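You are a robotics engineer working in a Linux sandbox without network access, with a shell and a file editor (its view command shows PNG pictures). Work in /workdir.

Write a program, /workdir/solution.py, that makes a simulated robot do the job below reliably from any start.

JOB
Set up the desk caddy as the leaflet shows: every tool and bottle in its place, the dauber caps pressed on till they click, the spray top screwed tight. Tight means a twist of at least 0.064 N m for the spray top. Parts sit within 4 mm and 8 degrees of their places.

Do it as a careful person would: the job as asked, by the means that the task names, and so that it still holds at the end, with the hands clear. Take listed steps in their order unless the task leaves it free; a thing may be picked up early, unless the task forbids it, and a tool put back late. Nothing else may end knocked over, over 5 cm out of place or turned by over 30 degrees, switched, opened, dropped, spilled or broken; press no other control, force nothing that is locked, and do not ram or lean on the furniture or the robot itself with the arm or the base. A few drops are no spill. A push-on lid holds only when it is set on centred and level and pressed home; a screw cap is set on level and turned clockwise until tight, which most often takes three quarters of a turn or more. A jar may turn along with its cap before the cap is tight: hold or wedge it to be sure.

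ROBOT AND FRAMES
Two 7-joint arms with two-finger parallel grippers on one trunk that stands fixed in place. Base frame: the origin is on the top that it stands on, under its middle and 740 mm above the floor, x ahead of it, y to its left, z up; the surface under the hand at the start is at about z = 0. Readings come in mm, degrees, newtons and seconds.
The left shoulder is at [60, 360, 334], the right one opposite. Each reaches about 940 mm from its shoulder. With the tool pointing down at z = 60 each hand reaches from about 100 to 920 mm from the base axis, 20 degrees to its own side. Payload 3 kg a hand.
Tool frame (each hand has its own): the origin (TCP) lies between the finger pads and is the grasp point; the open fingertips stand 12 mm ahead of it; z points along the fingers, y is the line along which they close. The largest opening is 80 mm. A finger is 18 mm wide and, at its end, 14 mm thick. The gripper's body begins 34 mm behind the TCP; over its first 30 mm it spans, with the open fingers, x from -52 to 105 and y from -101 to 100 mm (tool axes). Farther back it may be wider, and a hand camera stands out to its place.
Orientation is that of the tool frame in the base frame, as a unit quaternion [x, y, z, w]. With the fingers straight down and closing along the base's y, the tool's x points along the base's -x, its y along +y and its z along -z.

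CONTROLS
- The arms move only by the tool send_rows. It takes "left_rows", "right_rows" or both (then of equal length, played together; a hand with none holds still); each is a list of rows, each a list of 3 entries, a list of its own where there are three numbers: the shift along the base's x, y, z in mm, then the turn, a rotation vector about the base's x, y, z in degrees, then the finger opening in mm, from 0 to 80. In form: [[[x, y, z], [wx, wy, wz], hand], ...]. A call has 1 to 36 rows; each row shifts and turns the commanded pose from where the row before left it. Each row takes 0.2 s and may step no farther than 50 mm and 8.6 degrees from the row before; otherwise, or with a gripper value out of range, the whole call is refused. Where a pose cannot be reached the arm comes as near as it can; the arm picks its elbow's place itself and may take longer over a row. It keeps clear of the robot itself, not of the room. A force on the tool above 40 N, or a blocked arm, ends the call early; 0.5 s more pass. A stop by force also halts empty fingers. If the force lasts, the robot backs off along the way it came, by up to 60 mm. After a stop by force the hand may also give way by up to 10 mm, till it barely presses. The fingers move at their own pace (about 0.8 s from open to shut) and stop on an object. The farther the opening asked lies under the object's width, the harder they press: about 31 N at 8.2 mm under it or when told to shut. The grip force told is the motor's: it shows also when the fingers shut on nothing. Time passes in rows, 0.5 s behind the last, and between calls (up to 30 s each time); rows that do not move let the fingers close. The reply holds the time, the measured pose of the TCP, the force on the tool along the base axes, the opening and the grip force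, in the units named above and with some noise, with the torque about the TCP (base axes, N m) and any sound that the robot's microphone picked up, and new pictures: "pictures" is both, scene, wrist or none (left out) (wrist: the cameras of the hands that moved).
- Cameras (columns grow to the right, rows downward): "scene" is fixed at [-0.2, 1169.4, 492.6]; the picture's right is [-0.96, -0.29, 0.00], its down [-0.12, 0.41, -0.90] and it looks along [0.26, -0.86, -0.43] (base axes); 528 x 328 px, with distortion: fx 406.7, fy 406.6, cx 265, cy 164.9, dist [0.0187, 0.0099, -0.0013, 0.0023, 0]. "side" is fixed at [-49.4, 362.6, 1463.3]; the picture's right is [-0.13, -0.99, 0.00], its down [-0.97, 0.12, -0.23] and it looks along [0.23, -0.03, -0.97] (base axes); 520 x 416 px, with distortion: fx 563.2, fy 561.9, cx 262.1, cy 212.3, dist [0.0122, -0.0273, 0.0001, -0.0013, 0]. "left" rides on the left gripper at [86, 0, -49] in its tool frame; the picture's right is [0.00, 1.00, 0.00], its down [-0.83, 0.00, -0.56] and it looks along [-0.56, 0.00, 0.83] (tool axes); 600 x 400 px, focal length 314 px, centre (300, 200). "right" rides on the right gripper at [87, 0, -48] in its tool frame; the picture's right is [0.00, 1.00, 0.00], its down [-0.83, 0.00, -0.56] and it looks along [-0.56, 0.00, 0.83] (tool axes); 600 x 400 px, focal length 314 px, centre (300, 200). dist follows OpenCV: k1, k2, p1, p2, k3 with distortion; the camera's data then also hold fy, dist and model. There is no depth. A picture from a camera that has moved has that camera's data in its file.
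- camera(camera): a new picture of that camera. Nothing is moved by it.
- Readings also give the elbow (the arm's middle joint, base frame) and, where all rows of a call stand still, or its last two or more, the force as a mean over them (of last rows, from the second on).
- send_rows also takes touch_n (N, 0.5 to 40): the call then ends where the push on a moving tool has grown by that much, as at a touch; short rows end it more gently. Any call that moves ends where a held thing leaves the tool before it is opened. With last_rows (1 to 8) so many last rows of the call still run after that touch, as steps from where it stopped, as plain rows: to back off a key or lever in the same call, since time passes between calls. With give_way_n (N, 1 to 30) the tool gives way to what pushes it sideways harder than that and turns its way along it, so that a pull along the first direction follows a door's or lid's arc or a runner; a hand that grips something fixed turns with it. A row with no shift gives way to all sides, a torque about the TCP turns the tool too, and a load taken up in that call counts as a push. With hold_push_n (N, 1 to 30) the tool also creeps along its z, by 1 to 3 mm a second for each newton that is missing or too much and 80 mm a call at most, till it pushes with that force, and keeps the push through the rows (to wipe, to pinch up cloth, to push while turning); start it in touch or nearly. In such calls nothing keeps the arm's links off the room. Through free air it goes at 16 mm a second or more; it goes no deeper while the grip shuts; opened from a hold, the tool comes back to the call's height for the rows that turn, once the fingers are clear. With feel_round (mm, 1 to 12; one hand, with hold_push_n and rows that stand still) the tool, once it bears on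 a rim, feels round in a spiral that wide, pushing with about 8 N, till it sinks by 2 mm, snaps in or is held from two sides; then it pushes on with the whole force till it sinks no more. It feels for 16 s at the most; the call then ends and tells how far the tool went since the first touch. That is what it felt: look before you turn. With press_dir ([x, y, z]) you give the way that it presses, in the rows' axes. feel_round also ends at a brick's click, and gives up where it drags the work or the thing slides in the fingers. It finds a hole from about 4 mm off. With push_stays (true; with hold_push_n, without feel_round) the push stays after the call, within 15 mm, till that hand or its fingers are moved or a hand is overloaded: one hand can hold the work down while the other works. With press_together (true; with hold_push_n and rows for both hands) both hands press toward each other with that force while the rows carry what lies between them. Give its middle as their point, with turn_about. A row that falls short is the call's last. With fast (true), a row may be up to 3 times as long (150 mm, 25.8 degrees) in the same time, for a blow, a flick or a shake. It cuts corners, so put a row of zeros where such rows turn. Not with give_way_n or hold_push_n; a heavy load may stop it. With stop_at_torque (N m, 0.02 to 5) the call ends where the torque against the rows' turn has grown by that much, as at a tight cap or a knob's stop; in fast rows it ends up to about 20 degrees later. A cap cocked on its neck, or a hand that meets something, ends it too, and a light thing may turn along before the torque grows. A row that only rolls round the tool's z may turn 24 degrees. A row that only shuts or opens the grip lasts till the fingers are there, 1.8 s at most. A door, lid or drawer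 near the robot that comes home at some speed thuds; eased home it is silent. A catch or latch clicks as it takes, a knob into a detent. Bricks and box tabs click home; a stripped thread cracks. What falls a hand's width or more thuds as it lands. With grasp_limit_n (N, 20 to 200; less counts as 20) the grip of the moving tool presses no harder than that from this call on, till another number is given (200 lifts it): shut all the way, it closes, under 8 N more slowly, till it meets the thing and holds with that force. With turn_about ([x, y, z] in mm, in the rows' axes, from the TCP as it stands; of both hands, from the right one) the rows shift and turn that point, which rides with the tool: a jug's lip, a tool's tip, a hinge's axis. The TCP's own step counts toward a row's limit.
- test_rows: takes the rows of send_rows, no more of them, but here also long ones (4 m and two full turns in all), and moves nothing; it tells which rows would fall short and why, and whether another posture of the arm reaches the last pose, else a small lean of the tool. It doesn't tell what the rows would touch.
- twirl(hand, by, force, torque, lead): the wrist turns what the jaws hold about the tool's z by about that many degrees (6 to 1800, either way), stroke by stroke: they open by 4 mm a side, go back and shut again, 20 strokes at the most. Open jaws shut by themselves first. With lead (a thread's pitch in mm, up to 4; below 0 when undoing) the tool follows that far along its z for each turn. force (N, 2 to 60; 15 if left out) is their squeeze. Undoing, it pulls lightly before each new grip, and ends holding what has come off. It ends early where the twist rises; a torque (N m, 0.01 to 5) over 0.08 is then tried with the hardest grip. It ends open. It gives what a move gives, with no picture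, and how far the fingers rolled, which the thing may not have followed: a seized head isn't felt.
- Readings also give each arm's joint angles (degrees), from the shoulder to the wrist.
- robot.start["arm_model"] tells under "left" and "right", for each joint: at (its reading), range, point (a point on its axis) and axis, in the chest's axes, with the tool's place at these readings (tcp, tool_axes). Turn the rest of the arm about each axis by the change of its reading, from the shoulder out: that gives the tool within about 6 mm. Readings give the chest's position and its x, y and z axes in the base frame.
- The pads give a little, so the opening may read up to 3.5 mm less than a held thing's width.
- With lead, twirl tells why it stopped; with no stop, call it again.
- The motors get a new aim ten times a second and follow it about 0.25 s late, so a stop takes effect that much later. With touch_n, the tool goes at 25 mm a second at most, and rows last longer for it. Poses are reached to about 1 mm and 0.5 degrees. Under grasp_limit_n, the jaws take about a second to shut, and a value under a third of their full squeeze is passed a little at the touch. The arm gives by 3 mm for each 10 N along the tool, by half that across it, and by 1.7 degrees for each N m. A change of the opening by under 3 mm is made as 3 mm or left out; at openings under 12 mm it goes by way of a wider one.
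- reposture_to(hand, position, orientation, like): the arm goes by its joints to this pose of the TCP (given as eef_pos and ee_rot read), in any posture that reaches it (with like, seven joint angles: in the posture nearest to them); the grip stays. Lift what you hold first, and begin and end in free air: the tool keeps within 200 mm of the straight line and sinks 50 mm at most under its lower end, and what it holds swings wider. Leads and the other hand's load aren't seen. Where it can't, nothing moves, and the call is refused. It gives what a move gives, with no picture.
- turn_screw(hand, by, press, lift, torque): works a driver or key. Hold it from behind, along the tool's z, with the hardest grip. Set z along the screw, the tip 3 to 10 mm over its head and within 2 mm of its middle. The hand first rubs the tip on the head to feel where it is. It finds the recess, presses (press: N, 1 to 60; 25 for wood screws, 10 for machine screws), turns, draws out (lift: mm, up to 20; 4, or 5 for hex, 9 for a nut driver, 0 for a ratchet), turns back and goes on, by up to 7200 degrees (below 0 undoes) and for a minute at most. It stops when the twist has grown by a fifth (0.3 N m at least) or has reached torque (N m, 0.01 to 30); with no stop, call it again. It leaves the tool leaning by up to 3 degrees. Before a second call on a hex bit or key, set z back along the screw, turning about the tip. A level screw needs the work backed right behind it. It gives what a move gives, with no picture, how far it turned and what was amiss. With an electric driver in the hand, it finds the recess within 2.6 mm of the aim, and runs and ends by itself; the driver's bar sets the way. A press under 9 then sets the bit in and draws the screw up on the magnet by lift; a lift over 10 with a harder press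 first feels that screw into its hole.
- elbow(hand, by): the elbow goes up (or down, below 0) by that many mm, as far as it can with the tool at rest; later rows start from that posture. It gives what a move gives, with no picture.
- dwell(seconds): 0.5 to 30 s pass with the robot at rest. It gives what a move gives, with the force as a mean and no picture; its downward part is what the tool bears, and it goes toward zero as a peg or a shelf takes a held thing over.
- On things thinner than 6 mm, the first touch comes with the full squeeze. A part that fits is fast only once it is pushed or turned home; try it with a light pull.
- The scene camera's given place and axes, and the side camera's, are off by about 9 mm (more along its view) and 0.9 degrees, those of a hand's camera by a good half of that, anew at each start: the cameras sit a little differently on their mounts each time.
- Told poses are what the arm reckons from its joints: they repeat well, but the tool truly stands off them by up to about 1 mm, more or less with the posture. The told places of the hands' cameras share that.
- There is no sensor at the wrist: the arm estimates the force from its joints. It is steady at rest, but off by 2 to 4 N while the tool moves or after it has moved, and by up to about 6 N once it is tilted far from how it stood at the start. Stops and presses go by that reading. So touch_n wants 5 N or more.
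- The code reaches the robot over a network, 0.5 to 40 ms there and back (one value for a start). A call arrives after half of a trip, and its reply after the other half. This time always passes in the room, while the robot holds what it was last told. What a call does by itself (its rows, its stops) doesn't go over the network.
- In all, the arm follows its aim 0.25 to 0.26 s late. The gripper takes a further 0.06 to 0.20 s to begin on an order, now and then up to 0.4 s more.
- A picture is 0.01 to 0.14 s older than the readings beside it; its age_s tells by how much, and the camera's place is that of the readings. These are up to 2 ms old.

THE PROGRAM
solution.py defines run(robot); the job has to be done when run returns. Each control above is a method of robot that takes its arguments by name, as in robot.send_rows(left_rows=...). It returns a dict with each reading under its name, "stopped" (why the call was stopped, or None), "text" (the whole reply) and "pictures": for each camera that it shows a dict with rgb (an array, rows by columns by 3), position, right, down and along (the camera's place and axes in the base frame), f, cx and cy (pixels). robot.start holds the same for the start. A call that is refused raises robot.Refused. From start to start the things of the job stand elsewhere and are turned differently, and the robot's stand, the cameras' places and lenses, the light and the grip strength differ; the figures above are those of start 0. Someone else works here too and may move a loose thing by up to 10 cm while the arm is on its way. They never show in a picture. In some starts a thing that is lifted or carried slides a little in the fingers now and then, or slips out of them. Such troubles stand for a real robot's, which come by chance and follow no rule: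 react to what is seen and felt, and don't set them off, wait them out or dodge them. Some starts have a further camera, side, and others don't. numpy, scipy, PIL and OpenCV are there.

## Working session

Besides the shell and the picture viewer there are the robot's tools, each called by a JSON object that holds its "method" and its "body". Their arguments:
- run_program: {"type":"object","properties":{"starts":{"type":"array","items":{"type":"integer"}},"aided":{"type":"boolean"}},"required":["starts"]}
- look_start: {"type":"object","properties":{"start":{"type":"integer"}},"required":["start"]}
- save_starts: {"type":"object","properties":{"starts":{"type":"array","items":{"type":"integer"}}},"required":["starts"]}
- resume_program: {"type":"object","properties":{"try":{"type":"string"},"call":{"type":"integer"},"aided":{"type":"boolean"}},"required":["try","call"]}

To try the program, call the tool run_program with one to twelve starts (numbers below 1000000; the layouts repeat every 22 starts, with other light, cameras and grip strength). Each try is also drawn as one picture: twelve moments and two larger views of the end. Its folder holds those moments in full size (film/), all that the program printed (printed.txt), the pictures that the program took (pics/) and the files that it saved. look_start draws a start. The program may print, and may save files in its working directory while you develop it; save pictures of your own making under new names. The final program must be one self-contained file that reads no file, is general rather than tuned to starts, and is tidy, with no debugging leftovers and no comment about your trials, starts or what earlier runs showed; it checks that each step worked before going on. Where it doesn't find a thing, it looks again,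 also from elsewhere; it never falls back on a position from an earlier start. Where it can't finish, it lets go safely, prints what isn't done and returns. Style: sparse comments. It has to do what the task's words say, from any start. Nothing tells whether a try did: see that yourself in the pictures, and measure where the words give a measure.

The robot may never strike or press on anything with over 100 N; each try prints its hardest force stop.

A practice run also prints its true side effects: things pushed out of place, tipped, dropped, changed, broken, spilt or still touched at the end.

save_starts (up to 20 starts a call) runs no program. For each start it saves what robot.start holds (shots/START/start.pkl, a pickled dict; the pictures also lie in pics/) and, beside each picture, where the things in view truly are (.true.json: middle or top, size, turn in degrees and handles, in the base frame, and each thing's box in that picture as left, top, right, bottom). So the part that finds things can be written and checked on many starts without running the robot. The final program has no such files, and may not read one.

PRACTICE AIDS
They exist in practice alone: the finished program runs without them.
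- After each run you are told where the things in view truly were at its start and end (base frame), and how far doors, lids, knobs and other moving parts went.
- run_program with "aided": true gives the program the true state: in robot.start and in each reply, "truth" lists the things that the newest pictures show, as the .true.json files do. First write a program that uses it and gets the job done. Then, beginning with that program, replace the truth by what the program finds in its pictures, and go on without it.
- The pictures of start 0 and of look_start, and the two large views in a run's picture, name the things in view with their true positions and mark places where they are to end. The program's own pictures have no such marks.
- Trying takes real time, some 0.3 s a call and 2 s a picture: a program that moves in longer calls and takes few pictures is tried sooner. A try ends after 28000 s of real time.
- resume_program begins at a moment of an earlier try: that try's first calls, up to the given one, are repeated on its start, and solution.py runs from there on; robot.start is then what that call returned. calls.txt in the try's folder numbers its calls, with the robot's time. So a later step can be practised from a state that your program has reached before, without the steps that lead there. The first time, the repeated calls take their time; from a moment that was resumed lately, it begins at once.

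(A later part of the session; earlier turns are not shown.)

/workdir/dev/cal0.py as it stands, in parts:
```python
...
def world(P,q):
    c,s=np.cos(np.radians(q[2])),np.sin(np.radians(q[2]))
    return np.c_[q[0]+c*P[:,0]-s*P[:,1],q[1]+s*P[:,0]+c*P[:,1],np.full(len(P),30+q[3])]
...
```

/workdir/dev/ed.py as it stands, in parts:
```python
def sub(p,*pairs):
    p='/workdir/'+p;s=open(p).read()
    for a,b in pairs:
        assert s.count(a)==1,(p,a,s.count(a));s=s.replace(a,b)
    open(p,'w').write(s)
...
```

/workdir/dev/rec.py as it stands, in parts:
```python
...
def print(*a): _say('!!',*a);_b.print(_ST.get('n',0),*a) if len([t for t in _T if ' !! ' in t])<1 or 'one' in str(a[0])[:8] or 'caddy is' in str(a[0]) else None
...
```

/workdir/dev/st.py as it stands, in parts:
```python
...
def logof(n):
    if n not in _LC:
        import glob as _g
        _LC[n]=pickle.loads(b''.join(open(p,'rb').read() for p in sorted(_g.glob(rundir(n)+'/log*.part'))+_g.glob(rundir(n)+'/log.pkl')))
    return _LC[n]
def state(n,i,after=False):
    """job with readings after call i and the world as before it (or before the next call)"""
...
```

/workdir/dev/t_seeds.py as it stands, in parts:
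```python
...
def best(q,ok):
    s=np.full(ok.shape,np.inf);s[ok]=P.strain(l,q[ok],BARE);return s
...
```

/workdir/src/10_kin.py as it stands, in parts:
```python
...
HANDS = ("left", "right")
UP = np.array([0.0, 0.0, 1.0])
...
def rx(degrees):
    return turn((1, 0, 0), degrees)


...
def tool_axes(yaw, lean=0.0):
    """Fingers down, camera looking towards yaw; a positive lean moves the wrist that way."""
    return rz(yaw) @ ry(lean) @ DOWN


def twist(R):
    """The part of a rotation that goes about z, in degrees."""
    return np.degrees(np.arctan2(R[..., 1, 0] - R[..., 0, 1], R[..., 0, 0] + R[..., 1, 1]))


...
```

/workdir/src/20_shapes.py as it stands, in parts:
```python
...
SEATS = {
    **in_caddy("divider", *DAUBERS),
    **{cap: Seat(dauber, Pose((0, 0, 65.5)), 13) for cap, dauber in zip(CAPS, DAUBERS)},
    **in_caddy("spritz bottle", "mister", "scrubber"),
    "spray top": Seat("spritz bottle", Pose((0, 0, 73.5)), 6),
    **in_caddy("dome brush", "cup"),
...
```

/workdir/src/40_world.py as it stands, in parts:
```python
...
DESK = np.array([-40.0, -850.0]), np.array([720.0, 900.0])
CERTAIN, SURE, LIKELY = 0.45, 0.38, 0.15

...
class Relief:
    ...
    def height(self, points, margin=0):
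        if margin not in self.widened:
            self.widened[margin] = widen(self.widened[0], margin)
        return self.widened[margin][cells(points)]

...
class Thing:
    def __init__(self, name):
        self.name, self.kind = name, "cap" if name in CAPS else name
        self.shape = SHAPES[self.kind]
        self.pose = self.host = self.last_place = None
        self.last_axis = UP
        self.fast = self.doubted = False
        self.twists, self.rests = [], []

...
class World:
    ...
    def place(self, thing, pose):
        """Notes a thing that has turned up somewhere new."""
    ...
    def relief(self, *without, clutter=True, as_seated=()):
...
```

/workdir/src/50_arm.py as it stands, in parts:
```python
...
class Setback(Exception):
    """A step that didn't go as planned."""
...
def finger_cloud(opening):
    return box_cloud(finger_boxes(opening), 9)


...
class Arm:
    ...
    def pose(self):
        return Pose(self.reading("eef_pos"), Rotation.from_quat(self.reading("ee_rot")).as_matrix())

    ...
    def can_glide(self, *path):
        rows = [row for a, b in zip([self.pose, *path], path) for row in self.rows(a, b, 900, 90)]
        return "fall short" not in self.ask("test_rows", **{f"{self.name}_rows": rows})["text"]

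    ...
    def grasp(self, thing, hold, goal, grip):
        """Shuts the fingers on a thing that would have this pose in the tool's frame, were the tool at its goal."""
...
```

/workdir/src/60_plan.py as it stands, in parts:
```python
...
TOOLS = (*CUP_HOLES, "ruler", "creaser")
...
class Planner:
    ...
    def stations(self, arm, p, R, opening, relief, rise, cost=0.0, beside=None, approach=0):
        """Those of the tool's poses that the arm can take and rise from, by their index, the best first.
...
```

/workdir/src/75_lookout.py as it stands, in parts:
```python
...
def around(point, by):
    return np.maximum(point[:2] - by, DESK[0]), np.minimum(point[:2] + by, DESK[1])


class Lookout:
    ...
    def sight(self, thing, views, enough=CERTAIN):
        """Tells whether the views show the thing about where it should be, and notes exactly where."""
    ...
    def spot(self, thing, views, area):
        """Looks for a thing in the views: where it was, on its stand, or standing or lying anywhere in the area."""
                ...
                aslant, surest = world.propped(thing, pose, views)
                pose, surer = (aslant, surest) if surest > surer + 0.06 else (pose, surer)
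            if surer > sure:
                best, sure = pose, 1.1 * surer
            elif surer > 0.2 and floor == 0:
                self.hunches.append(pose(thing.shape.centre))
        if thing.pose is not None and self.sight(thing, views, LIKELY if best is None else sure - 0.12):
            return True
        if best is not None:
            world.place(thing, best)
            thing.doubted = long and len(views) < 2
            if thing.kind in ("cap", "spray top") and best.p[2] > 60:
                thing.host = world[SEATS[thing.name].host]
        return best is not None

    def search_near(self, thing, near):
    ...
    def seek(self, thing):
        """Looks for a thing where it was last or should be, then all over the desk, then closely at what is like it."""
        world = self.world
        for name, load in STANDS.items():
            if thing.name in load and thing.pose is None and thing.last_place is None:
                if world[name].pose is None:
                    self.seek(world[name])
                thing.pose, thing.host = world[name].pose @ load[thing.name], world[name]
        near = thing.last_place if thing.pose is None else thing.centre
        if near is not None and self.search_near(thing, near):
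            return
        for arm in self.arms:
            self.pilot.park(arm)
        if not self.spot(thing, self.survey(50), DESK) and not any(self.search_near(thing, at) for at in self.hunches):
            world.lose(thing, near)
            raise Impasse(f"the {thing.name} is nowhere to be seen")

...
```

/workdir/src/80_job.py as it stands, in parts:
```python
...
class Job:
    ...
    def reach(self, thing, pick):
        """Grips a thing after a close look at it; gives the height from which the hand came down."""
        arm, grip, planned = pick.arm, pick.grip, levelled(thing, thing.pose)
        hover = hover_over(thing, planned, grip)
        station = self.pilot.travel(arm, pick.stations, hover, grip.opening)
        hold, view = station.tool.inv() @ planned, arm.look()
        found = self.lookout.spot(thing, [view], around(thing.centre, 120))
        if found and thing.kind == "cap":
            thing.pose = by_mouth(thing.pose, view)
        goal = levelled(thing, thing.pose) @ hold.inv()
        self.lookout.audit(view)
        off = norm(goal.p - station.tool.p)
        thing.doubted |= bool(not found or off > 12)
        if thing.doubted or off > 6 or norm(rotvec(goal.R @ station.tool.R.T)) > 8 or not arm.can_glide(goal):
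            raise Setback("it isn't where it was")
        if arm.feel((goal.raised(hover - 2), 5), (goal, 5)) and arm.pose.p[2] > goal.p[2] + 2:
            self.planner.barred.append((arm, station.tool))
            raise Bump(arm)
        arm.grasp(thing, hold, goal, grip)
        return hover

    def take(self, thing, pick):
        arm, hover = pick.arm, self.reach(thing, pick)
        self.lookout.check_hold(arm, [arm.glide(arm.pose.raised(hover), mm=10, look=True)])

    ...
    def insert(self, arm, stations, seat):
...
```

```bash
cd /workdir && cat dev/ed.py | head -20; python - <<'E'
import sys; sys.path.insert(0,'dev')
from ed import sub
sub('src/75_lookout.py',
("""        if best is not None:
            world.place(thing, best)
            thing.doubted = long and len(views) < 2
            if thing.kind in ("cap", "spray top") and best.p[2] > 60:
                thing.host = world[SEATS[thing.name].host]
        return best is not None
""","""        # One view doesn't tell how a long thing lies.
        if best is None or (long and len(views) < 2):
            return False
        world.place(thing, best)
        if thing.kind in ("cap", "spray top") and best.p[2] > 60:
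            thing.host = world[SEATS[thing.name].host]
        return True
"""),
("""        near = thing.last_place if thing.pose is None else thing.centre
        if near is not None""","""        near, thing.sought = thing.last_place if thing.pose is None else thing.centre, True
        if near is not None"""))
sub('src/40_world.py',
("CERTAIN, SURE, LIKELY = 0.45, 0.38, 0.15","CERTAIN, SURE, LIKELY, FAINT = 0.45, 0.38, 0.15, 0.05"),
("self.fast = self.doubted = False","self.fast = self.doubted = self.sought = False"))
sub('src/80_job.py',
("""        found = self.lookout.spot(thing, [view], around(thing.centre, 120))
""","""        found = self.lookout.spot(thing, [view], around(thing.centre, 120))
        if thing.kind in TOOLS and thing.sought:
            found, thing.sought = found or self.lookout.sight(thing, [view], FAINT), False
"""),
("""        thing.doubted |= bool(not found or off > 12)
        if thing.doubted or off > 6 or""","""        if not found or off > 6 or"""),
("""> 8 or not arm.can_glide(goal):
            raise Setback("it isn't where it was")
""","""> 8 or not arm.can_glide(goal):
            thing.doubted = bool(not found or off > 12)
            raise Setback("it isn't where it was")
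"""),
("""        arm.grasp(thing, hold, goal, grip)
        return hover
""","""        try:
            arm.grasp(thing, hold, goal, grip)
        finally:
            thing.doubted = arm.held is not thing
        return hover
"""))
E
grep -n "def reach" -A26 src/80_job.py; diff dev/good050/80_job.py src/80_job.py; grep -n '"creaser"\|"ruler"\|"mop brush"\|"glue pen"\|"detail brush"' src/20_shapes.py
```

```text
def sub(p,*pairs):
    p='/workdir/'+p;s=open(p).read()
    for a,b in pairs:
        assert s.count(a)==1,(p,a,s.count(a));s=s.replace(a,b)
    open(p,'w').write(s)
def between(p,a,b,new):
    p='/workdir/'+p;s=open(p).read();i=s.index(a);k=s.index(b,i) if b else len(s);open(p,'w').write(s[:i]+new+s[k:])
23:    def reach(self, thing, pick):
24-        """Grips a thing after a close look at it; gives the height from which the hand came down."""
25-        arm, grip, planned = pick.arm, pick.grip, levelled(thing, thing.pose)
26-        hover = hover_over(thing, planned, grip)
27-        station = self.pilot.travel(arm, pick.stations, hover, grip.opening)
28-        hold, view = station.tool.inv() @ planned, arm.look()
29-        found = self.lookout.spot(thing, [view], around(thing.centre, 120))
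30-        if thing.kind in TOOLS and thing.sought:
31-            found, thing.sought = found or self.lookout.sight(thing, [view], FAINT), False
32-        if found and thing.kind == "cap":
33-            thing.pose = by_mouth(thing.pose, view)
34-        goal = levelled(thing, thing.pose) @ hold.inv()
35-        self.lookout.audit(view)
36-        off = norm(goal.p - station.tool.p)
37-        if not found or off > 6 or norm(rotvec(goal.R @ station.tool.R.T)) > 8 or not arm.can_glide(goal):
38-            thing.doubted = bool(not found or off > 12)
39-            raise Setback("it isn't where it was")
40-        if arm.feel((goal.raised(hover - 2), 5), (goal, 5)) and arm.pose.p[2] > goal.p[2] + 2:
41-            self.planner.barred.append((arm, station.tool))
42-            raise Bump(arm)
43-        try:
44-            arm.grasp(thing, hold, goal, grip)
45-        finally:
46-            thing.doubted = arm.held is not thing
47-        return hover
48-
49-    def take(self, thing, pick):
29a30,31
>         if thing.kind in TOOLS and thing.sought:
>             found, thing.sought = found or self.lookout.sight(thing, [view], FAINT), False
34,35c36,38
<         thing.doubted = not found or norm(goal.p - station.tool.p) > 12
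<         if norm(goal.p - station.tool.p) > 6 or norm(rotvec(goal.R @ station.tool.R.T)) > 8 or not (found and arm.can_glide(goal)):
---
>         off = norm(goal.p - station.tool.p)
>         if not found or off > 6 or norm(rotvec(goal.R @ station.tool.R.T)) > 8 or not arm.can_glide(goal):
>             thing.doubted = bool(not found or off > 12)
40c43,46
<         arm.grasp(thing, hold, goal, grip)
---
>         try:
>             arm.grasp(thing, hold, goal, grip)
>         finally:
>             thing.doubted = arm.held is not thing
106c112,115
<         thing.rests += 1
---
>         # Back where it has lain before, it has no ways left but the barred ones.
>         if any(alike(pose.p, pose.R, before) for before in thing.rests):
>             self.planner.barred.clear()
>         thing.rests.append(pose)
343,344c352,353
<         before = thing.rests
<         self.persist(thing, False, lambda: thing.rests > before)
---
>         before = len(thing.rests)
>         self.persist(thing, False, lambda: len(thing.rests) > before)
192:SLOTS = {"divider": (-20, 0, 1.7, 55.4), "ruler": (-52, -60, 11.4, 1.8), "creaser": (-52, -24, 9.3, 2.8)}
193:CUP_HOLES = {"glue pen": (7.55, -13.05, 6.4), "detail brush": (-15.05, 0, 5.6), "mop brush": (7.55, 13.05, 7.1)}
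233:    "glue pen": Shape(Part([(3, 0, "mint"), (5.6, 3, "mint"), (5.6, 86, "white"), (5.6, 120, "white"),
235:    "detail brush": Shape(Part([(3, 0, "denim"), (4.8, 3, "denim"), (4.6, 110, "chrome"), (3.5, 130, "hair"),
237:    "mop brush": Shape(Part([(4, 0, "black"), (6, 3, "black"), (6, 112.7, "chrome"), (6.5, 130, "hair"), (11.5, 150, "hair"),
239:    "ruler": Shape(Part([(9, 0, "cream"), (11, 2, "cream"), (11, 148, "cream"), (9, 150, "cream")], 1.5),
241:    "creaser": Shape(Part([(7, 0, "ivory"), (9, 2, "ivory"), (9, 100, "ivory"), (6, 116, "ivory"), (1, 130, "ivory")], 2.5),
248:        ("mop brush", 91, 20), ("ruler", 46, 15.5), ("glue pen", 1, 19.6), ("creaser", -42, 16.5),
249:        ("detail brush", -87, 18.8))},
275:    **in_caddy("creaser", "ruler"),
```

```bash
cd /workdir && cat dev/sv.py dev/rec.py dev/build.py; cat runs/051_start484/printed.txt | tail; cat runs/051_start494/printed.txt | tail; ls runs/051_start484 runs/051_start494
```

```text
"""sv.py cols scale[/box] run:i[-j][:names] ...  draws the model's outlines (after the call's processing)"""
import sys; sys.path.insert(0,'/workdir/dev')
from st import *
ims=[];lab=[];sc,_,box=sys.argv[2].partition('/');sc=float(sc)
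for a in sys.argv[3:]:
    n,i,*rest=a.split(':');lo,_,hi=i.partition('-')
    for i in [i for i in picidx(n) if int(lo)<=i<=int(hi or lo)]:
        j=state(n,i,True);W=j.world;v=j.view;held=[x.held for x in j.arms];mid=None
        im=cv2.resize(v.rgb[...,::-1],None,fx=sc,fy=sc,interpolation=cv2.INTER_CUBIC)
        for t in W.things.values():
            if t.pose is None or t.name=='leaflet' or (rest and not any(t.name.startswith(x) for x in rest[0].split(','))): continue
            if rest and t.name.startswith(rest[0].split(',')[0]): mid=(v.project(t.centre)[0]+.5)*sc
            P=outline(t.shape,t.pose,v,W.relief(*held,t,clutter=False).hides if t not in held else None)[0]
            for u in ((v.project(P)[0]+.5)*sc).astype(int):
                if u.min()>=0: im[u[1]:u[1]+1+(sc>2.4),u[0]:u[0]+1+(sc>2.4)]=(0,0,255) if t in held else (0,255,255)
        if box:
            mid=np.clip(mid if mid is not None else (0,0),0,im.shape[1::-1]);im=cv2.getRectSubPix(im,(int(box),)*2,(int(mid[0])+.5,int(mid[1])+.5))[::-1,::-1]
        ims.append(np.ascontiguousarray(im));lab.append(f'{n[-3:]}:{i}{j.arm.name[0]}')
mosaic(ims,'/workdir/view/a.png',int(sys.argv[1]),1,lab)
import pickle as _pickle, traceback as _tb, time as _time, builtins as _b
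CAP_T,CAP_N=3600,14
_T=[];LOG=[];_ST={}
def _say(*a):
    _T.append('%d t%.0f '%(_ST.get('n',0),_ST.get('t',0))+' '.join(str(x) for x in a))
    with open('trace.txt','a') as f: f.write(_T[-1]+'\n')
def print(*a): _say('!!',*a);_b.print(_ST.get('n',0),*a) if len([t for t in _T if ' !! ' in t])<1 or 'one' in str(a[0])[:8] or 'caddy is' in str(a[0]) else None
def _world():
    j=_ST.get('job')
    if not j: return None
    tp=lambda q:None if q is None else (q.p.copy(),q.R.copy())
    return {'things':{n:(tp(t.pose),t.host and t.host.name,t.fast) for n,t in j.world.things.items()},'wall':j.world.wall,
      'arms':{a.name:(tp(a.camera.error),a.camera.tables,a.held and a.held.name,tp(a.hold),a.taken and [tp(x) for x in a.taken],a.opening) for a in j.arms}}
class _Rec:
    def __init__(s,robot):
        s.r=robot; s.start=dict(robot.start); s.Refused=robot.Refused; LOG.append(s.strip(robot.start))
    def strip(s,r):
        r=dict(r); r['pictures']={c:{**p,'rgb':cv2.imencode('.png',p['rgb'],[cv2.IMWRITE_PNG_COMPRESSION,1])[1]} for c,p in (r.get('pictures') or {}).items()}; return r
    def __getattr__(s,n):
        f=getattr(s.r,n)
        def g(**k):
            w=_world();_ST['n']=len(LOG)
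            if _ST.get('t',0)>CAP_T or sum(' !! ' in t for t in _T)>CAP_N: raise RuntimeError('dev cap')
            try: r=f(**k)
            except s.Refused as e:
                LOG.append({'call':(n,k),'refused':str(e),'world':w});_say('refused',n,str(e)[:80]); raise
            LOG.append({**s.strip(r),'call':(n,k),'world':w});_ST['t']=r.get('clock',_ST.get('t',0))
            odd={a:b for a,b in r.items() if any(x in a for x in ('leant','hardest','heard','out of reach','felt','feel')) and 'every row' not in a}
            if odd: _say('  odd',str(odd)[:200])
            if n=='test_rows' and 'fall short' in r['text']: _say('  test',r['text'][r['text'].find('fall short'):][12:90])
            return r
        return g
def _wrap(cls,name,before=None,after=None):
    f=getattr(cls,name)
    def g(s,*a,**k):
        if before: _say(name,before(s,*a,**k))
        r=f(s,*a,**k)
        if after and (txt:=str(after(s,r,*a,**k)))!='[]': _say('  '+name,txt)
        return r
    setattr(cls,name,g)
def _gd(g):
    a=-g.R[:,2];return 's%.0f b%.0f y%.0f'%(g.p[2],np.degrees(np.arccos(np.clip(a[2],-1,1)))*(-1 if g.R[2,0]<0 else 1),heading(g.R[:,1])-90)
def _pd(q): return None if q is None else '%s y%.1f t%.0f'%(q.p.round(1),twist(q.R),q.tilt())
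def _dump():
    b=_pickle.dumps(LOG)
    for k in range(0,len(b),30000000): open('log%d.part'%(k//30000000),'wb').write(b[k:k+30000000])
HOOKS
_run=run
def run(robot):
    np.set_printoptions(suppress=True,precision=2,linewidth=170)
    robot=_Rec(robot)
    init=Job.__init__
    def keep(s,r): init(s,r);_ST['job']=s
    Job.__init__=keep
    try: _run(robot)
    except Exception as e: _say(_tb.format_exc());_b.print('CRASH',repr(e)[:80])
    finally:
        j=_ST.get('job');LOG[0]['clutter']=j and j.world.clutter[::5,::5];LOG[0]['bulk']=j and j.world.bulk[::5,::5];_dump()
"""build.py final | dev [extra files...]"""
import sys,glob
mode=sys.argv[1];extra=sys.argv[2:]
parts=[open(p).read() for p in sorted(glob.glob('/workdir/src/*.py'))+extra]
if mode!='final': parts.append(open('/workdir/dev/rec.py').read().replace('HOOKS',open('/workdir/dev/hooks.py').read()))
open('/workdir/solution.py','w').write('\n\n'.join(p.strip('\n')+'\n' for p in parts))
932 Not done: creaser
1469 Not done: creaser
runs/051_start484:
calls.txt
film
film.png
log0.part
log1.part
pics
printed.txt
solution.py
trace.txt

runs/051_start494:
calls.txt
film
film.png
log0.part
log1.part
log2.part
pics
printed.txt
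solution.py
trace.txt
```

```bash
cd /workdir && grep -n "creaser" runs/051_start484/trace.txt | grep -v sight | tail -22 | cut -c1-150; echo; grep -n "creaser" runs/051_start494/trace.txt | grep -v sight | tail -14 | cut -c1-150; cd dev; OMP_NUM_THREADS=1 python sv.py 2 1 051_start484:800-816:creaser 051_start494:1140-1164:creaser
```

```text
486:766 t1389 take creaser left s60 b-90 y90 c21.0 at [348.9 703.8  16.5] y175.9 t90
491:773 t1405 hand_over creaser left s60 b-90 y90 -> s106 b-30 y-180
496:791 t1434 insert creaser right s107 b-30 y-180 c5.7
499:799 t1446 !! creaser: it slipped out of the right hand
500:801 t1452 seek creaser
504:815 t1469   find creaser [ 439.2 -148.8    2.5] y174.7 t90 0.64
505:815 t1469   find creaser None 0.00
506:815 t1469   find creaser None 0.00
507:815 t1469   find creaser None 0.00
508:815 t1469   find creaser None 0.00
510:815 t1469 !! creaser: no hand gets at it
511:815 t1469 !! creaser: no hand gets at it
548:906 t1670 !! creaser: no hand gets at it
553:918 t1703 !! creaser: no hand gets at it
559:932 t1739 !! Not done: creaser

635:1106 t1674 !! creaser: the left hand met something
641:1118 t1690 insert creaser right s108 b-15 y-90 c18.1
646:1146 t1730 !! creaser: it slipped out of the right hand
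647:1148 t1737 seek creaser
651:1163 t1766   find creaser [151.1 384.9   2.5] y166.4 t90 0.79
652:1163 t1766   find creaser [139.  291.9  32.5] y-10.3 t90 0.25
653:1163 t1766   find creaser [162.6 414.3  22.5] y167.0 t90 0.27
654:1163 t1766   find creaser [162.6 424.2  16.5] y167.2 t90 0.28
655:1163 t1766   find creaser [161.  422.6   8.5] y166.3 t90 0.33
657:1163 t1766 !! creaser: no hand gets at it
658:1163 t1766 !! creaser: no hand gets at it
747:1443 t2244 !! creaser: no hand gets at it
752:1452 t2267 !! creaser: no hand gets at it
758:1469 t2299 !! Not done: creaser
```

View /workdir/view/a.png

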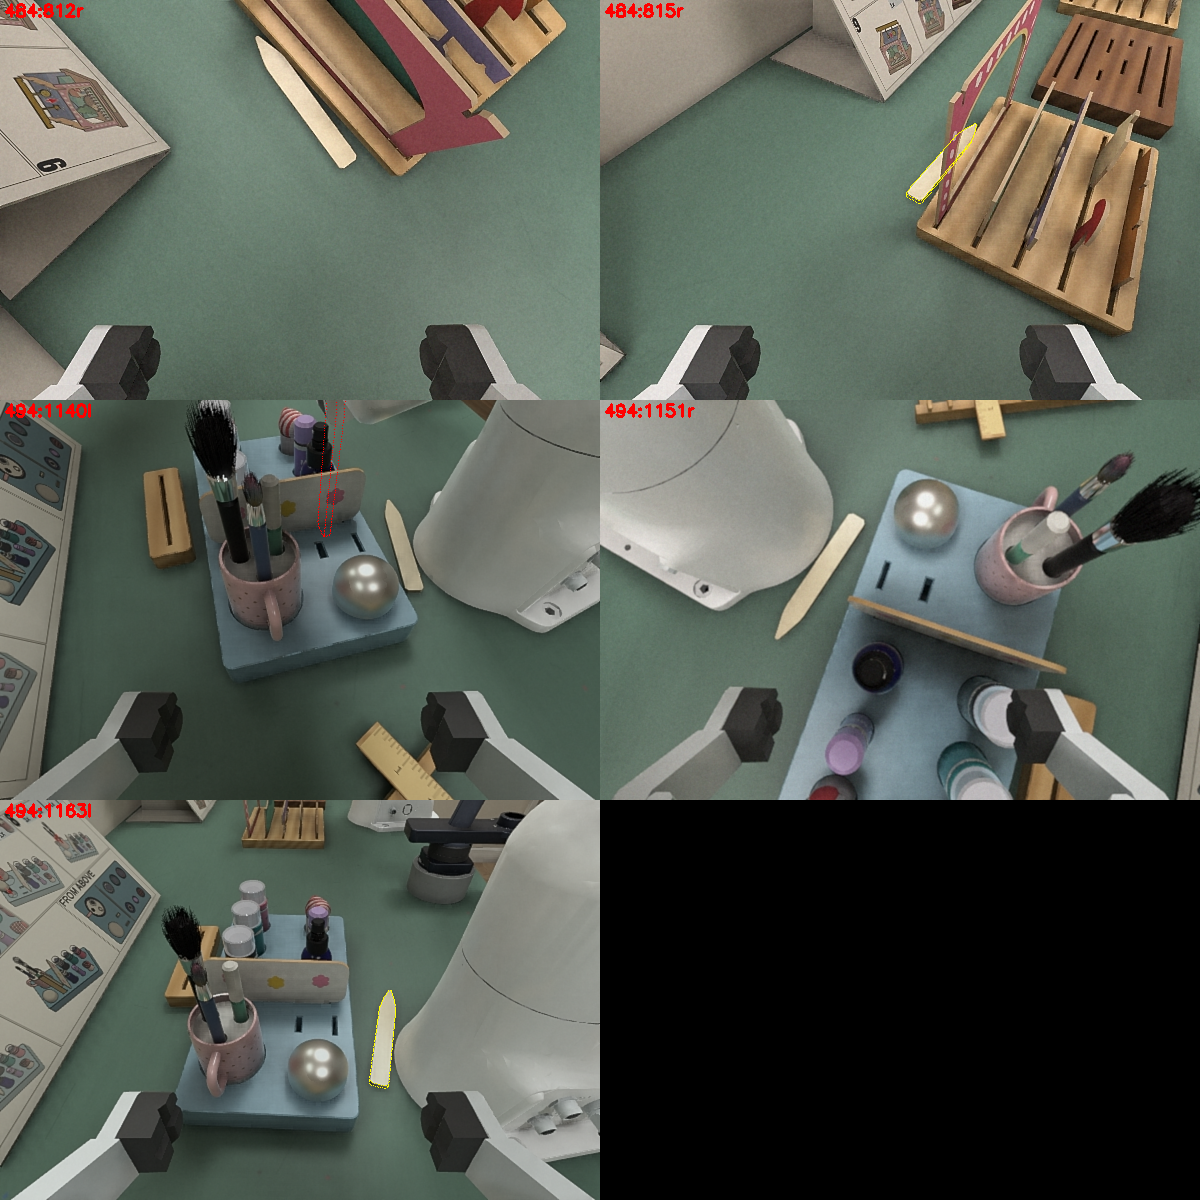

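```bash
cd /workdir/dev && cat > t_drag.py <<'E'
from st import *
for n,i in (('051_start484',816),('051_start494',1164)):
    j=state(n,i);W=j.world;t=W['creaser'];P=j.planner
    print(n,t.centre,t.pose.R[:,2])
    rel=W.relief(t)
    for z in (8,30,65,100,112):
        top=t.pose(UP*z);top[2]=5
        yaw,lean,roll=(v.ravel() for v in np.meshgrid(np.arange(0,360,15.),np.arange(-60,61,10.),(0,-15,15)))
        R=tool_axes(yaw,lean)@rx(roll);f=finger_cloud(0)@R.transpose(0,2,1)
        low=f[...,2].min(1,keepdims=True);w=(f[...,2]<low+0.5)[...,None];c=(f*w).sum(1)/w.sum(1)
        p=top-c+3*UP
        room=P.room(p,R,0,rel)
        out=[]
        for a in j.arms:
            S=P.stations(a,p,R,0,rel,20,abs(lean)/8+abs(roll)/5)
            out.append((a.name,len(S),[(round(s.cost,1),yaw[k],lean[k],roll[k]) for k,s in list(S.items())[:2]]))
        print(z,top.round(),'h',rel.height(top[None])[0],np.isfinite(room).sum(),out)
    c=t.centre
    X,Y=np.meshgrid(c[0]+np.arange(-60,61,10),c[1]+np.arange(-120,121,15),indexing='ij')
    print(rel.height(np.dstack([X,Y,0*X])).astype(int))
E
OMP_NUM_THREADS=1 python t_drag.py
```

```text
051_start484 [ 433.2 -213.5    2.5] [-0.1 -1.   0. ]
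8 [ 438. -157.    5.] h 0.0 0 [('left', 0, []), ('right', 0, [])]
30 [ 436. -179.    5.] h 0.0 1 [('left', 0, []), ('right', 0, [])]
65 [ 433. -214.    5.] h 0.0 0 [('left', 0, []), ('right', 0, [])]
100 [ 430. -248.    5.] h 0.0 0 [('left', 0, []), ('right', 0, [])]
112 [ 429. -260.    5.] h 0.0 0 [('left', 0, []), ('right', 0, [])]
[[ 10  70  90 130 130 150 150 150 150 130 130 130 130 110  90   0   0]
 [ 10  50  90 130 130 130 130 130 130 130 130 130 130  90  90   0   0]
 [ 10  70  70 110 110 110 110 110 110 110 110 110 110  90  90   0   0]
 [ 10 150 250 230  90  90  90  90  90  90  90  90  90 150 150   0   0]
 [ 10 150 250 230  70  70  70  70  70  70  70  70  70 150 150   0   0]
 [  0   0   0   0   0   0   0   0   0   0   0   0   0   0   0   0   0]
 [  0   0   0   0   0   0   0   0   0   0   0   0   0   0   0   0   0]
 [  0   0   0   0   0   0   0   0   0   0   0   0   0   0   0   0   0]
 [  0   0   0   0   0   0   0   0   0   0   0   0   0   0   0   0   0]
 [  0   0   0   0   0   0   0   0   0   0   0   0   0   0   0   0   0]
 [  0   0   0   0   0   0   0   0   0   0   0   0   0   0   0   0   0]
 [  0   0   0   0   0   0   0   0   0   0   0   0   0   0   0   0   0]
 [  0   0   0   0   0   0   0   0   0   0   0   0   0   0   0   0   0]]
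051_start494 [135.8 321.7   2.5] [-0.2 -1.   0. ]
8 [149. 377.   5.] h 143.86363 0 [('left', 0, []), ('right', 0, [])]
30 [144. 356.   5.] h 153.40909 0 [('left', 0, []), ('right', 0, [])]
65 [136. 322.   5.] h 154.77272 0 [('left', 0, []), ('right', 0, [])]
100 [128. 288.   5.] h 0.0 0 [('left', 0, []), ('right', 0, [])]
112 [125. 276.   5.] h 0.0 0 [('left', 0, []), ('right', 0, [])]
[[  0   0   0   0   0 154 165 400 400 400 400 400 400 400 400 165 158]
 [  0   0   0   0   0 150 165 400 400 400 400 400 400 400 400 165 154]
 [  0   0   0   0   0 143 165 165 400 400 400 400 400 400 400 165 147]
 [  0   0   0   0   0 137 158 165 400 400 400 400 400 400 165 161 139]
 [  0   0   0   0   0   0 147 165 165 400 400 400 400 165 165 152   0]
 [  0   0   0   0   0   0 135 156 165 165 165 165 165 165 158 138   0]
 [  0   0   0   0   0   0   0 142 154 164 165 165 165 156 143   0   0]
 [  0   0   0   0   0   0   0   0 138 149 153 153 149 139   0   0   0]
 [  0   0   0   0   0   0   0   0   0   0 135 135   0   0   0   0   0]
 [  0   0   0   0   0   0   0   0   0   0   0   0   0   0   0   0   0]
 [ 29  29  29  29  29  29  29  29  29  29  29  29   0   0   0   0   0]
 [ 29  29  29  29  29  29  29  29  29  29  29  29  29  42  29  29   0]
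 [ 29  29  29  29  29  29  29  29  29  28  29  29  56  58  46  29   0]]
```

```bash
cd /workdir && grep -n "screw\|spray top\|!!" runs/051_start501/trace.txt | grep -v "find\|sight" | cut -c1-260 | head -30; cat dev/t_tw.py; tail -5 runs/051_start501/printed.txt; ls runs/051_start501
```

```text
26:64 t112 set_aside spray top
27:64 t112 take spray top right s4 b132 y89 c17.5 at [548.1  44.   15. ] y105.8 t105
33:81 t162 put_down spray top right [368.4  11.6  15. ] y45.0 t105
107:204 t401 !! first cap: it won't go in
170:269 t542 !! third cap: it isn't where it was
244:383 t755 take spray top right s3 b-90 y0 c51.4 at [367.4   9.6  15. ] y54.0 t105
249:390 t769 put_down spray top right [363.6  40.   15. ] y90.0 t105
254:396 t809 take spray top right s18 b-60 y0 c31.2 at [364.4  40.7  15. ] y90.1 t105
259:403 t822 put_down spray top right [380.  40.   0.] y90.0 t0
275:409 t852 take spray top right s14 b0 y0 c5.3 at [366.7  41.8   0. ] y90.0 t0
280:416 t866 insert spray top right s14 b0 y-90 c5.3
291:429 t888 screw 
563:809 t1283 !! spray top: it doesn't feel tight
567:823 t1305 screw 
838:1205 t1704 !! spray top: it doesn't feel tight
848:1241 t1753 !! dome brush: it slipped out of the left hand
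880:1271 t1828 !! dome brush: it slipped out of the left hand
901:1288 t1860 !! dome brush: it slipped out of the left hand
932:1341 t1971 !! dome brush: it won't go in
940:1361 t2005 !! dome brush: it has shifted in the fingers
1032:1550 t2355 !! creaser: the left hand shut to 0 mm, not 18
1041:1558 t2371 !! creaser: it slipped out of the left hand
1060:1570 t2405 !! creaser: it isn't where it was
1081:1580 t2437 !! creaser: it isn't where it was
1091:1584 t2448 !! creaser: it isn't where it was
1112:1594 t2478 !! creaser: it isn't where it was
1157:    if _ST.get('t',0)>CAP_T or sum(' !! ' in t for t in _T)>CAP_N: raise RuntimeError('dev cap')
from st import *
import st,re
runs=[os.path.basename(r) for b in sys.argv[1:] for r in sorted(glob.glob('../runs/'+b+'_start*'))]
W,H=400,150;sheet=np.full((H*((len(runs)+3)//4),W*4,3),255,np.uint8)
for k,n in enumerate(runs):
    L=logof(n);tw=[];heard=[]
    for i,r in enumerate(L):
        if r.get('heard'): heard.append(str(r['heard']))
    for i in range(1,len(L)):
        for h in HANDS:
            a,b=L[i-1].get(h+'_ee_rot'),L[i].get(h+'_ee_rot')
            if a is None or b is None: continue
            d=twist(Rotation.from_quat(b).as_matrix()@Rotation.from_quat(a).as_matrix().T)
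            if -22<d<-8 and L[i][h+'_contact_force'][2]>8 and 18<L[i][h+'_width']<25: tw.append((L[i][h+'_wrist_torque'][2],L[i][h+'_contact_force'][2],L[i][h+'_eef_pos'][2]))
    tw=np.array(tw);x0,y0=(k%4)*W,(k//4)*H
    base=tw[:26,0].mean()
    cv2.line(sheet,(x0,y0+110),(x0+W-10,y0+110),(0,0,0));cv2.line(sheet,(x0,y0+110-19),(x0+W-10,y0+110-19),(0,160,0))
    for i,(t,f,z) in enumerate(tw):
        cv2.circle(sheet,(x0+5+int(i*3.2),y0+110-int((t-base)*300)),2,(255,0,0),-1)
        cv2.circle(sheet,(x0+5+int(i*3.2),y0+20-int((z+0.3*f-tw[0,2]-0.3*tw[0,1])*8)),1,(0,0,255),-1)
    H_=' '.join(heard)
    cv2.putText(sheet,f"{n[-3:]} n{len(tw)} r{tw[-8:,0].mean()-base:.2f} snap{H_.count('snap')} crack{H_.count('crack')}",(x0+150,y0+145),0,0.45,(0,0,0))
    st._LC.clear()
cv2.imwrite('../view/a.png',sheet)
CRASH RuntimeError('dev cap')
calls.txt
film
film.png
log0.part
log1.part
pics
printed.txt
solution.py
trace.txt
```

```bash
cd /workdir && sed -n 275,296p runs/051_start501/trace.txt | cut -c1-170; echo ...; sed -n 297,566p runs/051_start501/trace.txt | awk 'NR%9==0' | cut -c1-120; sed -n 560,570p runs/051_start501/trace.txt | cut -c1-150; cd dev;  OMP_NUM_THREADS=1 python sv.py 3 2/400 051_start501:405-430:spray,spritz 051_start501:805-825:spray,spritz 051_start501:1200-1206:spray,spritz
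```

```text
409 t852 take spray top right s14 b0 y0 c5.3 at [366.7  41.8   0. ] y90.0 t0
411 t859   travel right [368.  42.  53.] c0.0 q[103, 36, -45, 132, 51, 32, 17]
412 t860   sight spray top [-0.4 -0.   0. ] 0.0 0.53
414 t863   feel False left [ 0.1 -0.4  0.5] F[1. 0. 0.]
416 t866   hold [-0. -0. -0.] [ 0. -0. -0.] like 0.59 own w 22.1  
416 t866 insert spray top right s14 b0 y-90 c5.3
421 t871   travel left [-304.  571.  380.] c0.0 q[-142, -24, -7, 136, -3, 68, 3]
424 t880   travel right [271. 319. 124.] c7.0 q[78, 43, -7, 87, 6, 51, -155]
425 t881   hold [-0.4  0.  -1.1] [0. 0. 0.] like 0.74 own w 22.1  
425 t881   sight caddy [ 0.1 -0.2  0. ] -0.3 0.68
425 t881   aim [ -0.5  -3.1 -30.3] [-0.1  0.1 -0. ] True
427 t883   hold [-0.3  0.  -0.8] [-0.  0. -0.] like 0.74 own w 22.1  
427 t883   sight caddy [-0.2 -0.   0. ] -0.1 0.63
427 t883   aim [  0.2   0.7 -18.6] [-0.   0.1 -0. ] True
428 t887   feel False left [-0.2 -0.1 -0.6] F[0. 0. 2.]
429 t888   feel True left [-0.4 -0.1  5.5] F[0. 0. 2.]
429 t888 screw 
438 t890   bear [270.6 316.5  93.5] F[ 0. -0.  6.] Tz-0.04
439 t890   bear [270.6 316.7  93.5] F[-0. -1.  7.] Tz-0.06
440 t891   bear [270.7 317.2  93.5] F[-0. -2.  9.] Tz-0.06
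441 t892   bear [270.8 317.6  93.5] F[-1. -3. 11.] Tz-0.06
442 t893   bear [270.7 317.3  93.5] F[-0. -1. 12.] Tz0.01
...
451 t902   bear [270.7 318.1  92.2] F[-4. -6. 17.] Tz0.09
465 t917   bear [271.1 317.1  92.7] F[-0. -3. 14.] Tz0.19
479 t933   bear [271.2 317.1  91.2] F[-1. -1.  7.] Tz0.1
488 t942   bear [272.1 316.5  90.5] F[-1. -8. 17.] Tz0.32
503 t958   bear [270.1 316.7  90.9] F[ 0. -3. 12.] Tz0.06
512 t967   bear [270.2 317.4  90.1] F[-5. -8. 18.] Tz0.23
526 t983   bear [271.  318.3  89.9] F[ 0. -3. 16.] Tz0.17
541 t999   bear [269.9 316.3  88.6] F[-1.  0.  7.] Tz0.17
550 t1007   bear [270.4 317.2  88. ] F[-3. -4. 16.] Tz0.05
564 t1023   bear [270.2 317.   86.9] F[-3. -2. 13.] Tz0.06
573 t1032   bear [269.5 318.   86.6] F[-2. -3. 15.] Tz0.12
587 t1048   bear [269.6 318.   85.7] F[-5. -3. 16.] Tz-0.04
602 t1064   bear [271.2 317.2  86.3] F[ 1. -2.  5.] Tz0.08
611 t1073   bear [270.8 318.4  85.7] F[-4. -5. 21.] Tz0.15
626 t1090   bear [270.2 317.8  86.9] F[-2. -1. 14.] Tz0.07
635 t1098   bear [269.9 319.3  86.4] F[-3. -7. 24.] Tz0.31
650 t1114   bear [269.8 318.8  86.1] F[-2. -3. 20.] Tz0.21
665 t1131   bear [271.4 315.9  86. ] F[-2.  1.  7.] Tz0.09
674 t1139   bear [271.4 318.5  85.7] F[-6.  0. 21.] Tz0.17
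689 t1156   bear [270.2 317.1  84.8] F[-4. -3. 14.] Tz-0.14
698 t1164   bear [270.2 320.3  84.1] F[-4. -1. 24.] Tz0.25
713 t1181   bear [269.6 318.5  87.4] F[-6. -5. 23.] Tz0.23
728 t1198   bear [270.7 317.7  87.3] F[ 0. -0.  7.] Tz0.21
737 t1206   bear [270.5 319.5  87.2] F[-4. -5. 24.] Tz0.11
752 t1222   bear [271.8 317.7  85.9] F[-2.  0. 15.] Tz0.11
761 t1231   bear [271.3 320.1  85.2] F[-5. -2. 24.] Tz0.05
776 t1248   bear [269.9 318.5  87. ] F[-3. -4. 21.] Tz0.32
791 t1265   bear [270.4 316.6  86.6] F[-2.  1.  8.] Tz0.12
800 t1273   bear [270.4 319.9  86.3] F[-6.  0. 23.] Tz0.09
822 t1304   feel False left [ 0.2 -0.4 -0.4] F[0. 2. 1.]
803 t1276   bear [271.3 320.6  85.9] F[-4.  2. 23.] Tz0.17
804 t1277   bear [271.8 320.7  85.8] F[-2.  2. 23.] Tz0.24
809 t1283   sight spray top [ 2.6 -0.   0. ] 0.0 0.58
809 t1283 !! spray top: it doesn't feel tight
819 t1301   travel right [273. 318. 127.] c5.3 q[42, 51, 40, 86, -36, 57, -43]
820 t1302   sight spray top [1. 0. 0.] -0.0 0.61
822 t1304   feel False left [ 0.2 -0.4 -0.4] F[0. 2. 1.]
823 t1305 screw 
832 t1306   bear [274.6 317.5  86.7] F[0. 1. 4.] Tz0.02
833 t1307   bear [274.5 317.8  86.6] F[-0.  0.  7.] Tz0.03
834 t1308   bear [274.4 318.1  86.6] F[-0. -1.  9.] Tz0.03
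```

View /workdir/view/a.png

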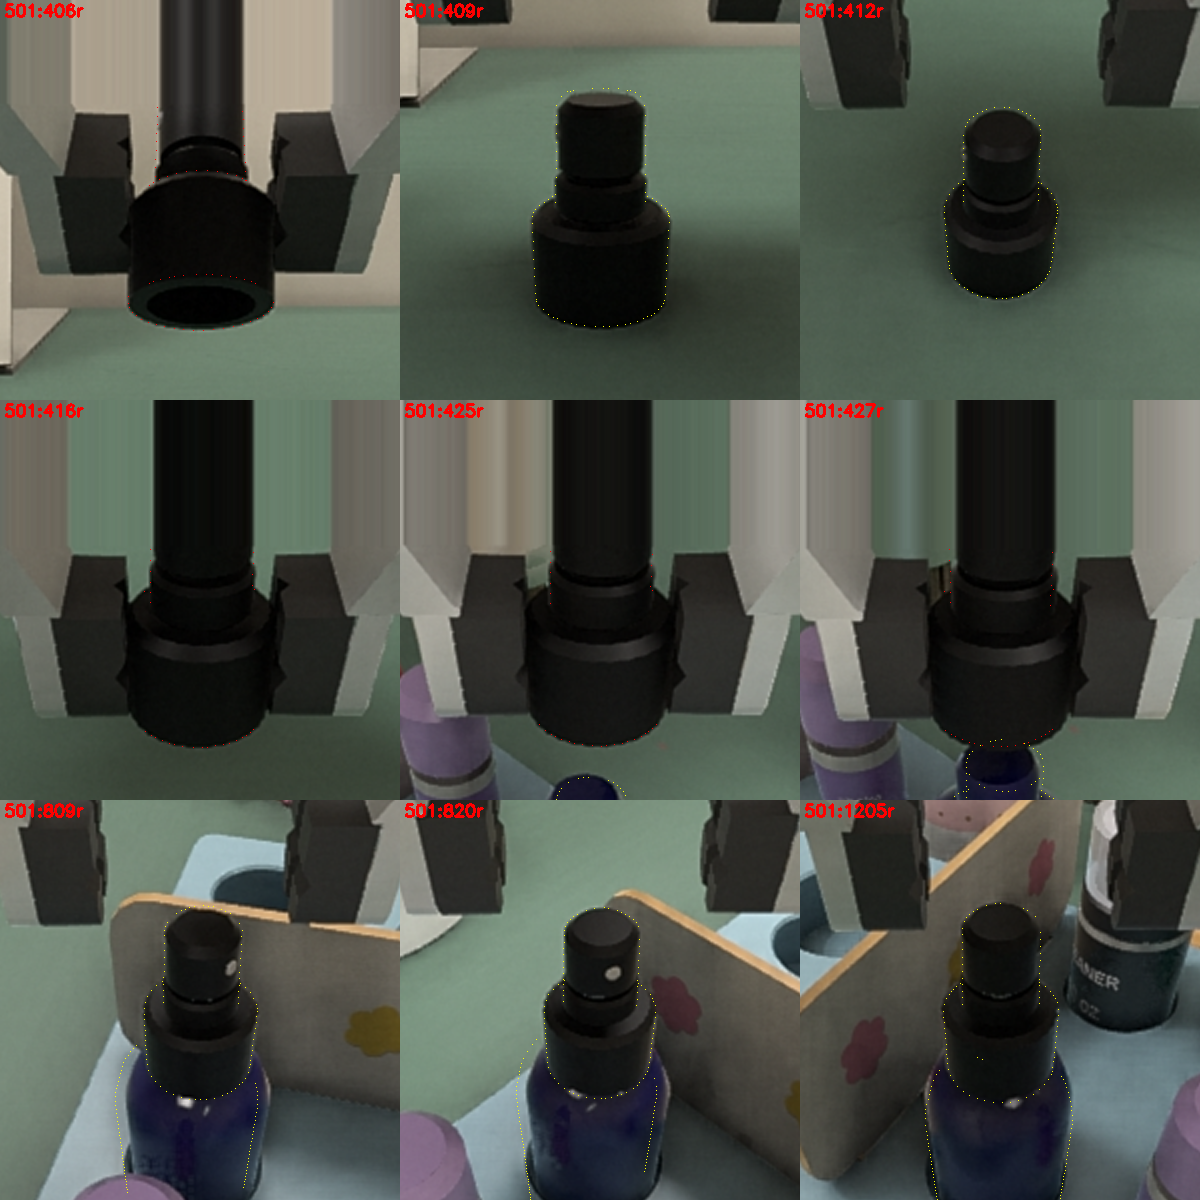

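```bash
cd /workdir/dev && OMP_NUM_THREADS=1 python t_tw.py 051; cat > t_tw2.py <<'E'
from st import *
n=sys.argv[1];L=logof(n);rows=[]
for i in range(1,len(L)):
    for h in HANDS:
        a,b=L[i-1].get(h+'_ee_rot'),L[i].get(h+'_ee_rot')
        if a is None or b is None: continue
        d=twist(Rotation.from_quat(b).as_matrix()@Rotation.from_quat(a).as_matrix().T)
        if L[i]['call'][0]=='send_rows' and 'turn_about' in L[i]['call'][1] and h+'_rows' in L[i]['call'][1]:
            rows.append((i,d,L[i][h+'_wrist_torque'][2],*L[i][h+'_contact_force'],L[i][h+'_eef_pos'][2]))
rows=np.array(rows);k=np.r_[0,np.flatnonzero(np.diff(rows[:,0])>1)+1,len(rows)]
for a,b in zip(k,k[1:]):
    r=rows[a:b];print(int(r[0,0]),len(r),'Tz %.3f'%r[:,2].mean(),'F',r[:,3:6].mean(0).round(1),'z %.1f'%(r[:,6]+0.3*r[:,5]).mean(),r[:,2].round(2))
E
OMP_NUM_THREADS=1 python t_tw2.py 051_start501
```

```text
445 8 Tz 0.114 F [-2.2 -5.1 16.1] z 97.5 [0.1 0.2 0.1 0.1 0.  0.2 0.1 0.1]
465 8 Tz 0.156 F [-1.2 -6.1 16.7] z 97.2 [ 0.2 -0.   0.3  0.2  0.4  0.1  0.1  0.1]
485 8 Tz 0.189 F [-2.6 -7.5 17.7] z 95.9 [0.3 0.2 0.2 0.3 0.1 0.  0.1 0.2]
506 8 Tz 0.098 F [-2.1 -5.1 17.1] z 95.5 [ 0.1  0.2 -0.   0.2  0.1  0.1  0.2 -0.1]
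526 8 Tz 0.089 F [-0.8 -6.1 17.5] z 94.6 [ 0.2  0.1  0.2 -0.   0.1 -0.1  0.2  0.2]
547 8 Tz 0.089 F [-3.  -2.4 15.9] z 92.6 [ 0.1  0.1  0.2  0.1 -0.1  0.1  0.   0.2]
567 8 Tz 0.141 F [-2.8 -3.7 16.7] z 91.7 [-0.1  0.1  0.2  0.1  0.1  0.2  0.1  0.3]
587 8 Tz 0.190 F [-3.6 -2.2 18.7] z 91.1 [-0.   0.2  0.2  0.4  0.   0.1  0.3  0.4]
608 8 Tz 0.193 F [-3.4 -5.  22. ] z 92.4 [0.2 0.3 0.1 0.1 0.3 0.1 0.3 0.2]
629 8 Tz 0.275 F [-2.5 -5.8 23.7] z 93.7 [0.4 0.4 0.1 0.2 0.4 0.3 0.3 0.2]
650 8 Tz 0.193 F [-3.5 -3.8 21.9] z 91.7 [ 0.2  0.3  0.1 -0.1  0.2  0.3  0.2  0.3]
671 8 Tz 0.130 F [-4.9 -0.8 22.5] z 92.1 [0.1 0.2 0.1 0.2 0.1 0.1 0.1 0.3]
692 8 Tz 0.184 F [-4.1 -1.7 22.5] z 91.3 [0.3 0.1 0.1 0.1 0.2 0.2 0.2 0.2]
713 8 Tz 0.204 F [-3.  -2.5 23.1] z 94.1 [0.2 0.2 0.2 0.2 0.1 0.3 0.1 0.2]
734 8 Tz 0.158 F [-3.6 -3.9 23.6] z 94.2 [0.2 0.1 0.  0.1 0.2 0.3 0.1 0.3]
755 8 Tz 0.101 F [-4.7 -1.9 22.9] z 92.2 [0.1 0.2 0.  0.1 0.1 0.1 0.1 0.1]
776 8 Tz 0.190 F [-2.6 -1.2 23.7] z 94.0 [0.3 0.2 0.2 0.2 0.2 0.1 0.2 0.1]
797 8 Tz 0.165 F [-3.5  0.7 22.2] z 92.8 [ 0.1  0.3  0.   0.1  0.3 -0.   0.2  0.2]
839 7 Tz 0.191 F [-4.5 -3.9 17.4] z 92.0 [0.2 0.3 0.1 0.1 0.3 0.2 0.2]
858 8 Tz 0.148 F [-4.9 -5.3 20. ] z 91.8 [ 0.2 -0.   0.2  0.2  0.1  0.1  0.2  0.1]
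879 8 Tz 0.179 F [-3.8 -5.  21.8] z 92.5 [0.1 0.2 0.3 0.1 0.1 0.2 0.1 0.3]
900 8 Tz 0.203 F [-4.  -5.7 23. ] z 93.1 [0.1 0.2 0.3 0.3 0.2 0.1 0.1 0.2]
921 8 Tz 0.128 F [-3.6 -5.5 22.4] z 90.9 [0.2 0.1 0.1 0.1 0.1 0.2 0.2 0.2]
942 8 Tz 0.204 F [-6.  -5.8 21.3] z 90.5 [0.1 0.3 0.2 0.1 0.3 0.2 0.2 0.2]
963 8 Tz 0.154 F [-4.  -2.3 21.5] z 90.7 [ 0.   0.2  0.4  0.2 -0.   0.3  0.   0.2]
984 8 Tz 0.135 F [-4.7 -3.5 21.4] z 91.3 [ 0.1  0.2  0.3 -0.   0.2  0.2  0.1  0.1]
1005 8 Tz 0.161 F [-3.1 -1.2 21.4] z 92.1 [ 0.  -0.1  0.1  0.2  0.3  0.4  0.1  0.3]
1026 8 Tz 0.110 F [-2.2 -0.7 21. ] z 90.8 [-0.   0.3  0.2  0.1  0.2 -0.   0.2  0.1]
1047 8 Tz 0.180 F [-2.5  0.4 20.8] z 91.0 [0.1 0.1 0.3 0.1 0.1 0.2 0.4 0.2]
1068 8 Tz 0.166 F [-4.6 -3.6 23.5] z 94.0 [0.1 0.2 0.1 0.2 0.1 0.1 0.3 0.2]
1089 8 Tz 0.129 F [-1.9  0.4 22.6] z 92.0 [0.2 0.2 0.  0.  0.2 0.  0.2 0.2]
1110 8 Tz 0.104 F [-0.4  0.9 22.4] z 92.7 [0.1 0.1 0.2 0.  0.2 0.2 0.  0.1]
1131 8 Tz 0.171 F [-2.8 -1.7 23.7] z 94.1 [0.2 0.2 0.2 0.3 0.1 0.3 0.2 0. ]
1152 8 Tz 0.109 F [-1.5  0.8 21.4] z 91.8 [ 0.3  0.2  0.1  0.1  0.1  0.1 -0.1 -0. ]
1173 8 Tz 0.095 F [-3.1 -0.1 22.3] z 91.4 [ 0.1 -0.1  0.1  0.1  0.2  0.   0.3  0.1]
1194 8 Tz 0.184 F [-3.9 -2.1 21.4] z 90.8 [-0.1  0.1  0.2  0.1  0.3  0.1  0.5  0.3]
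```

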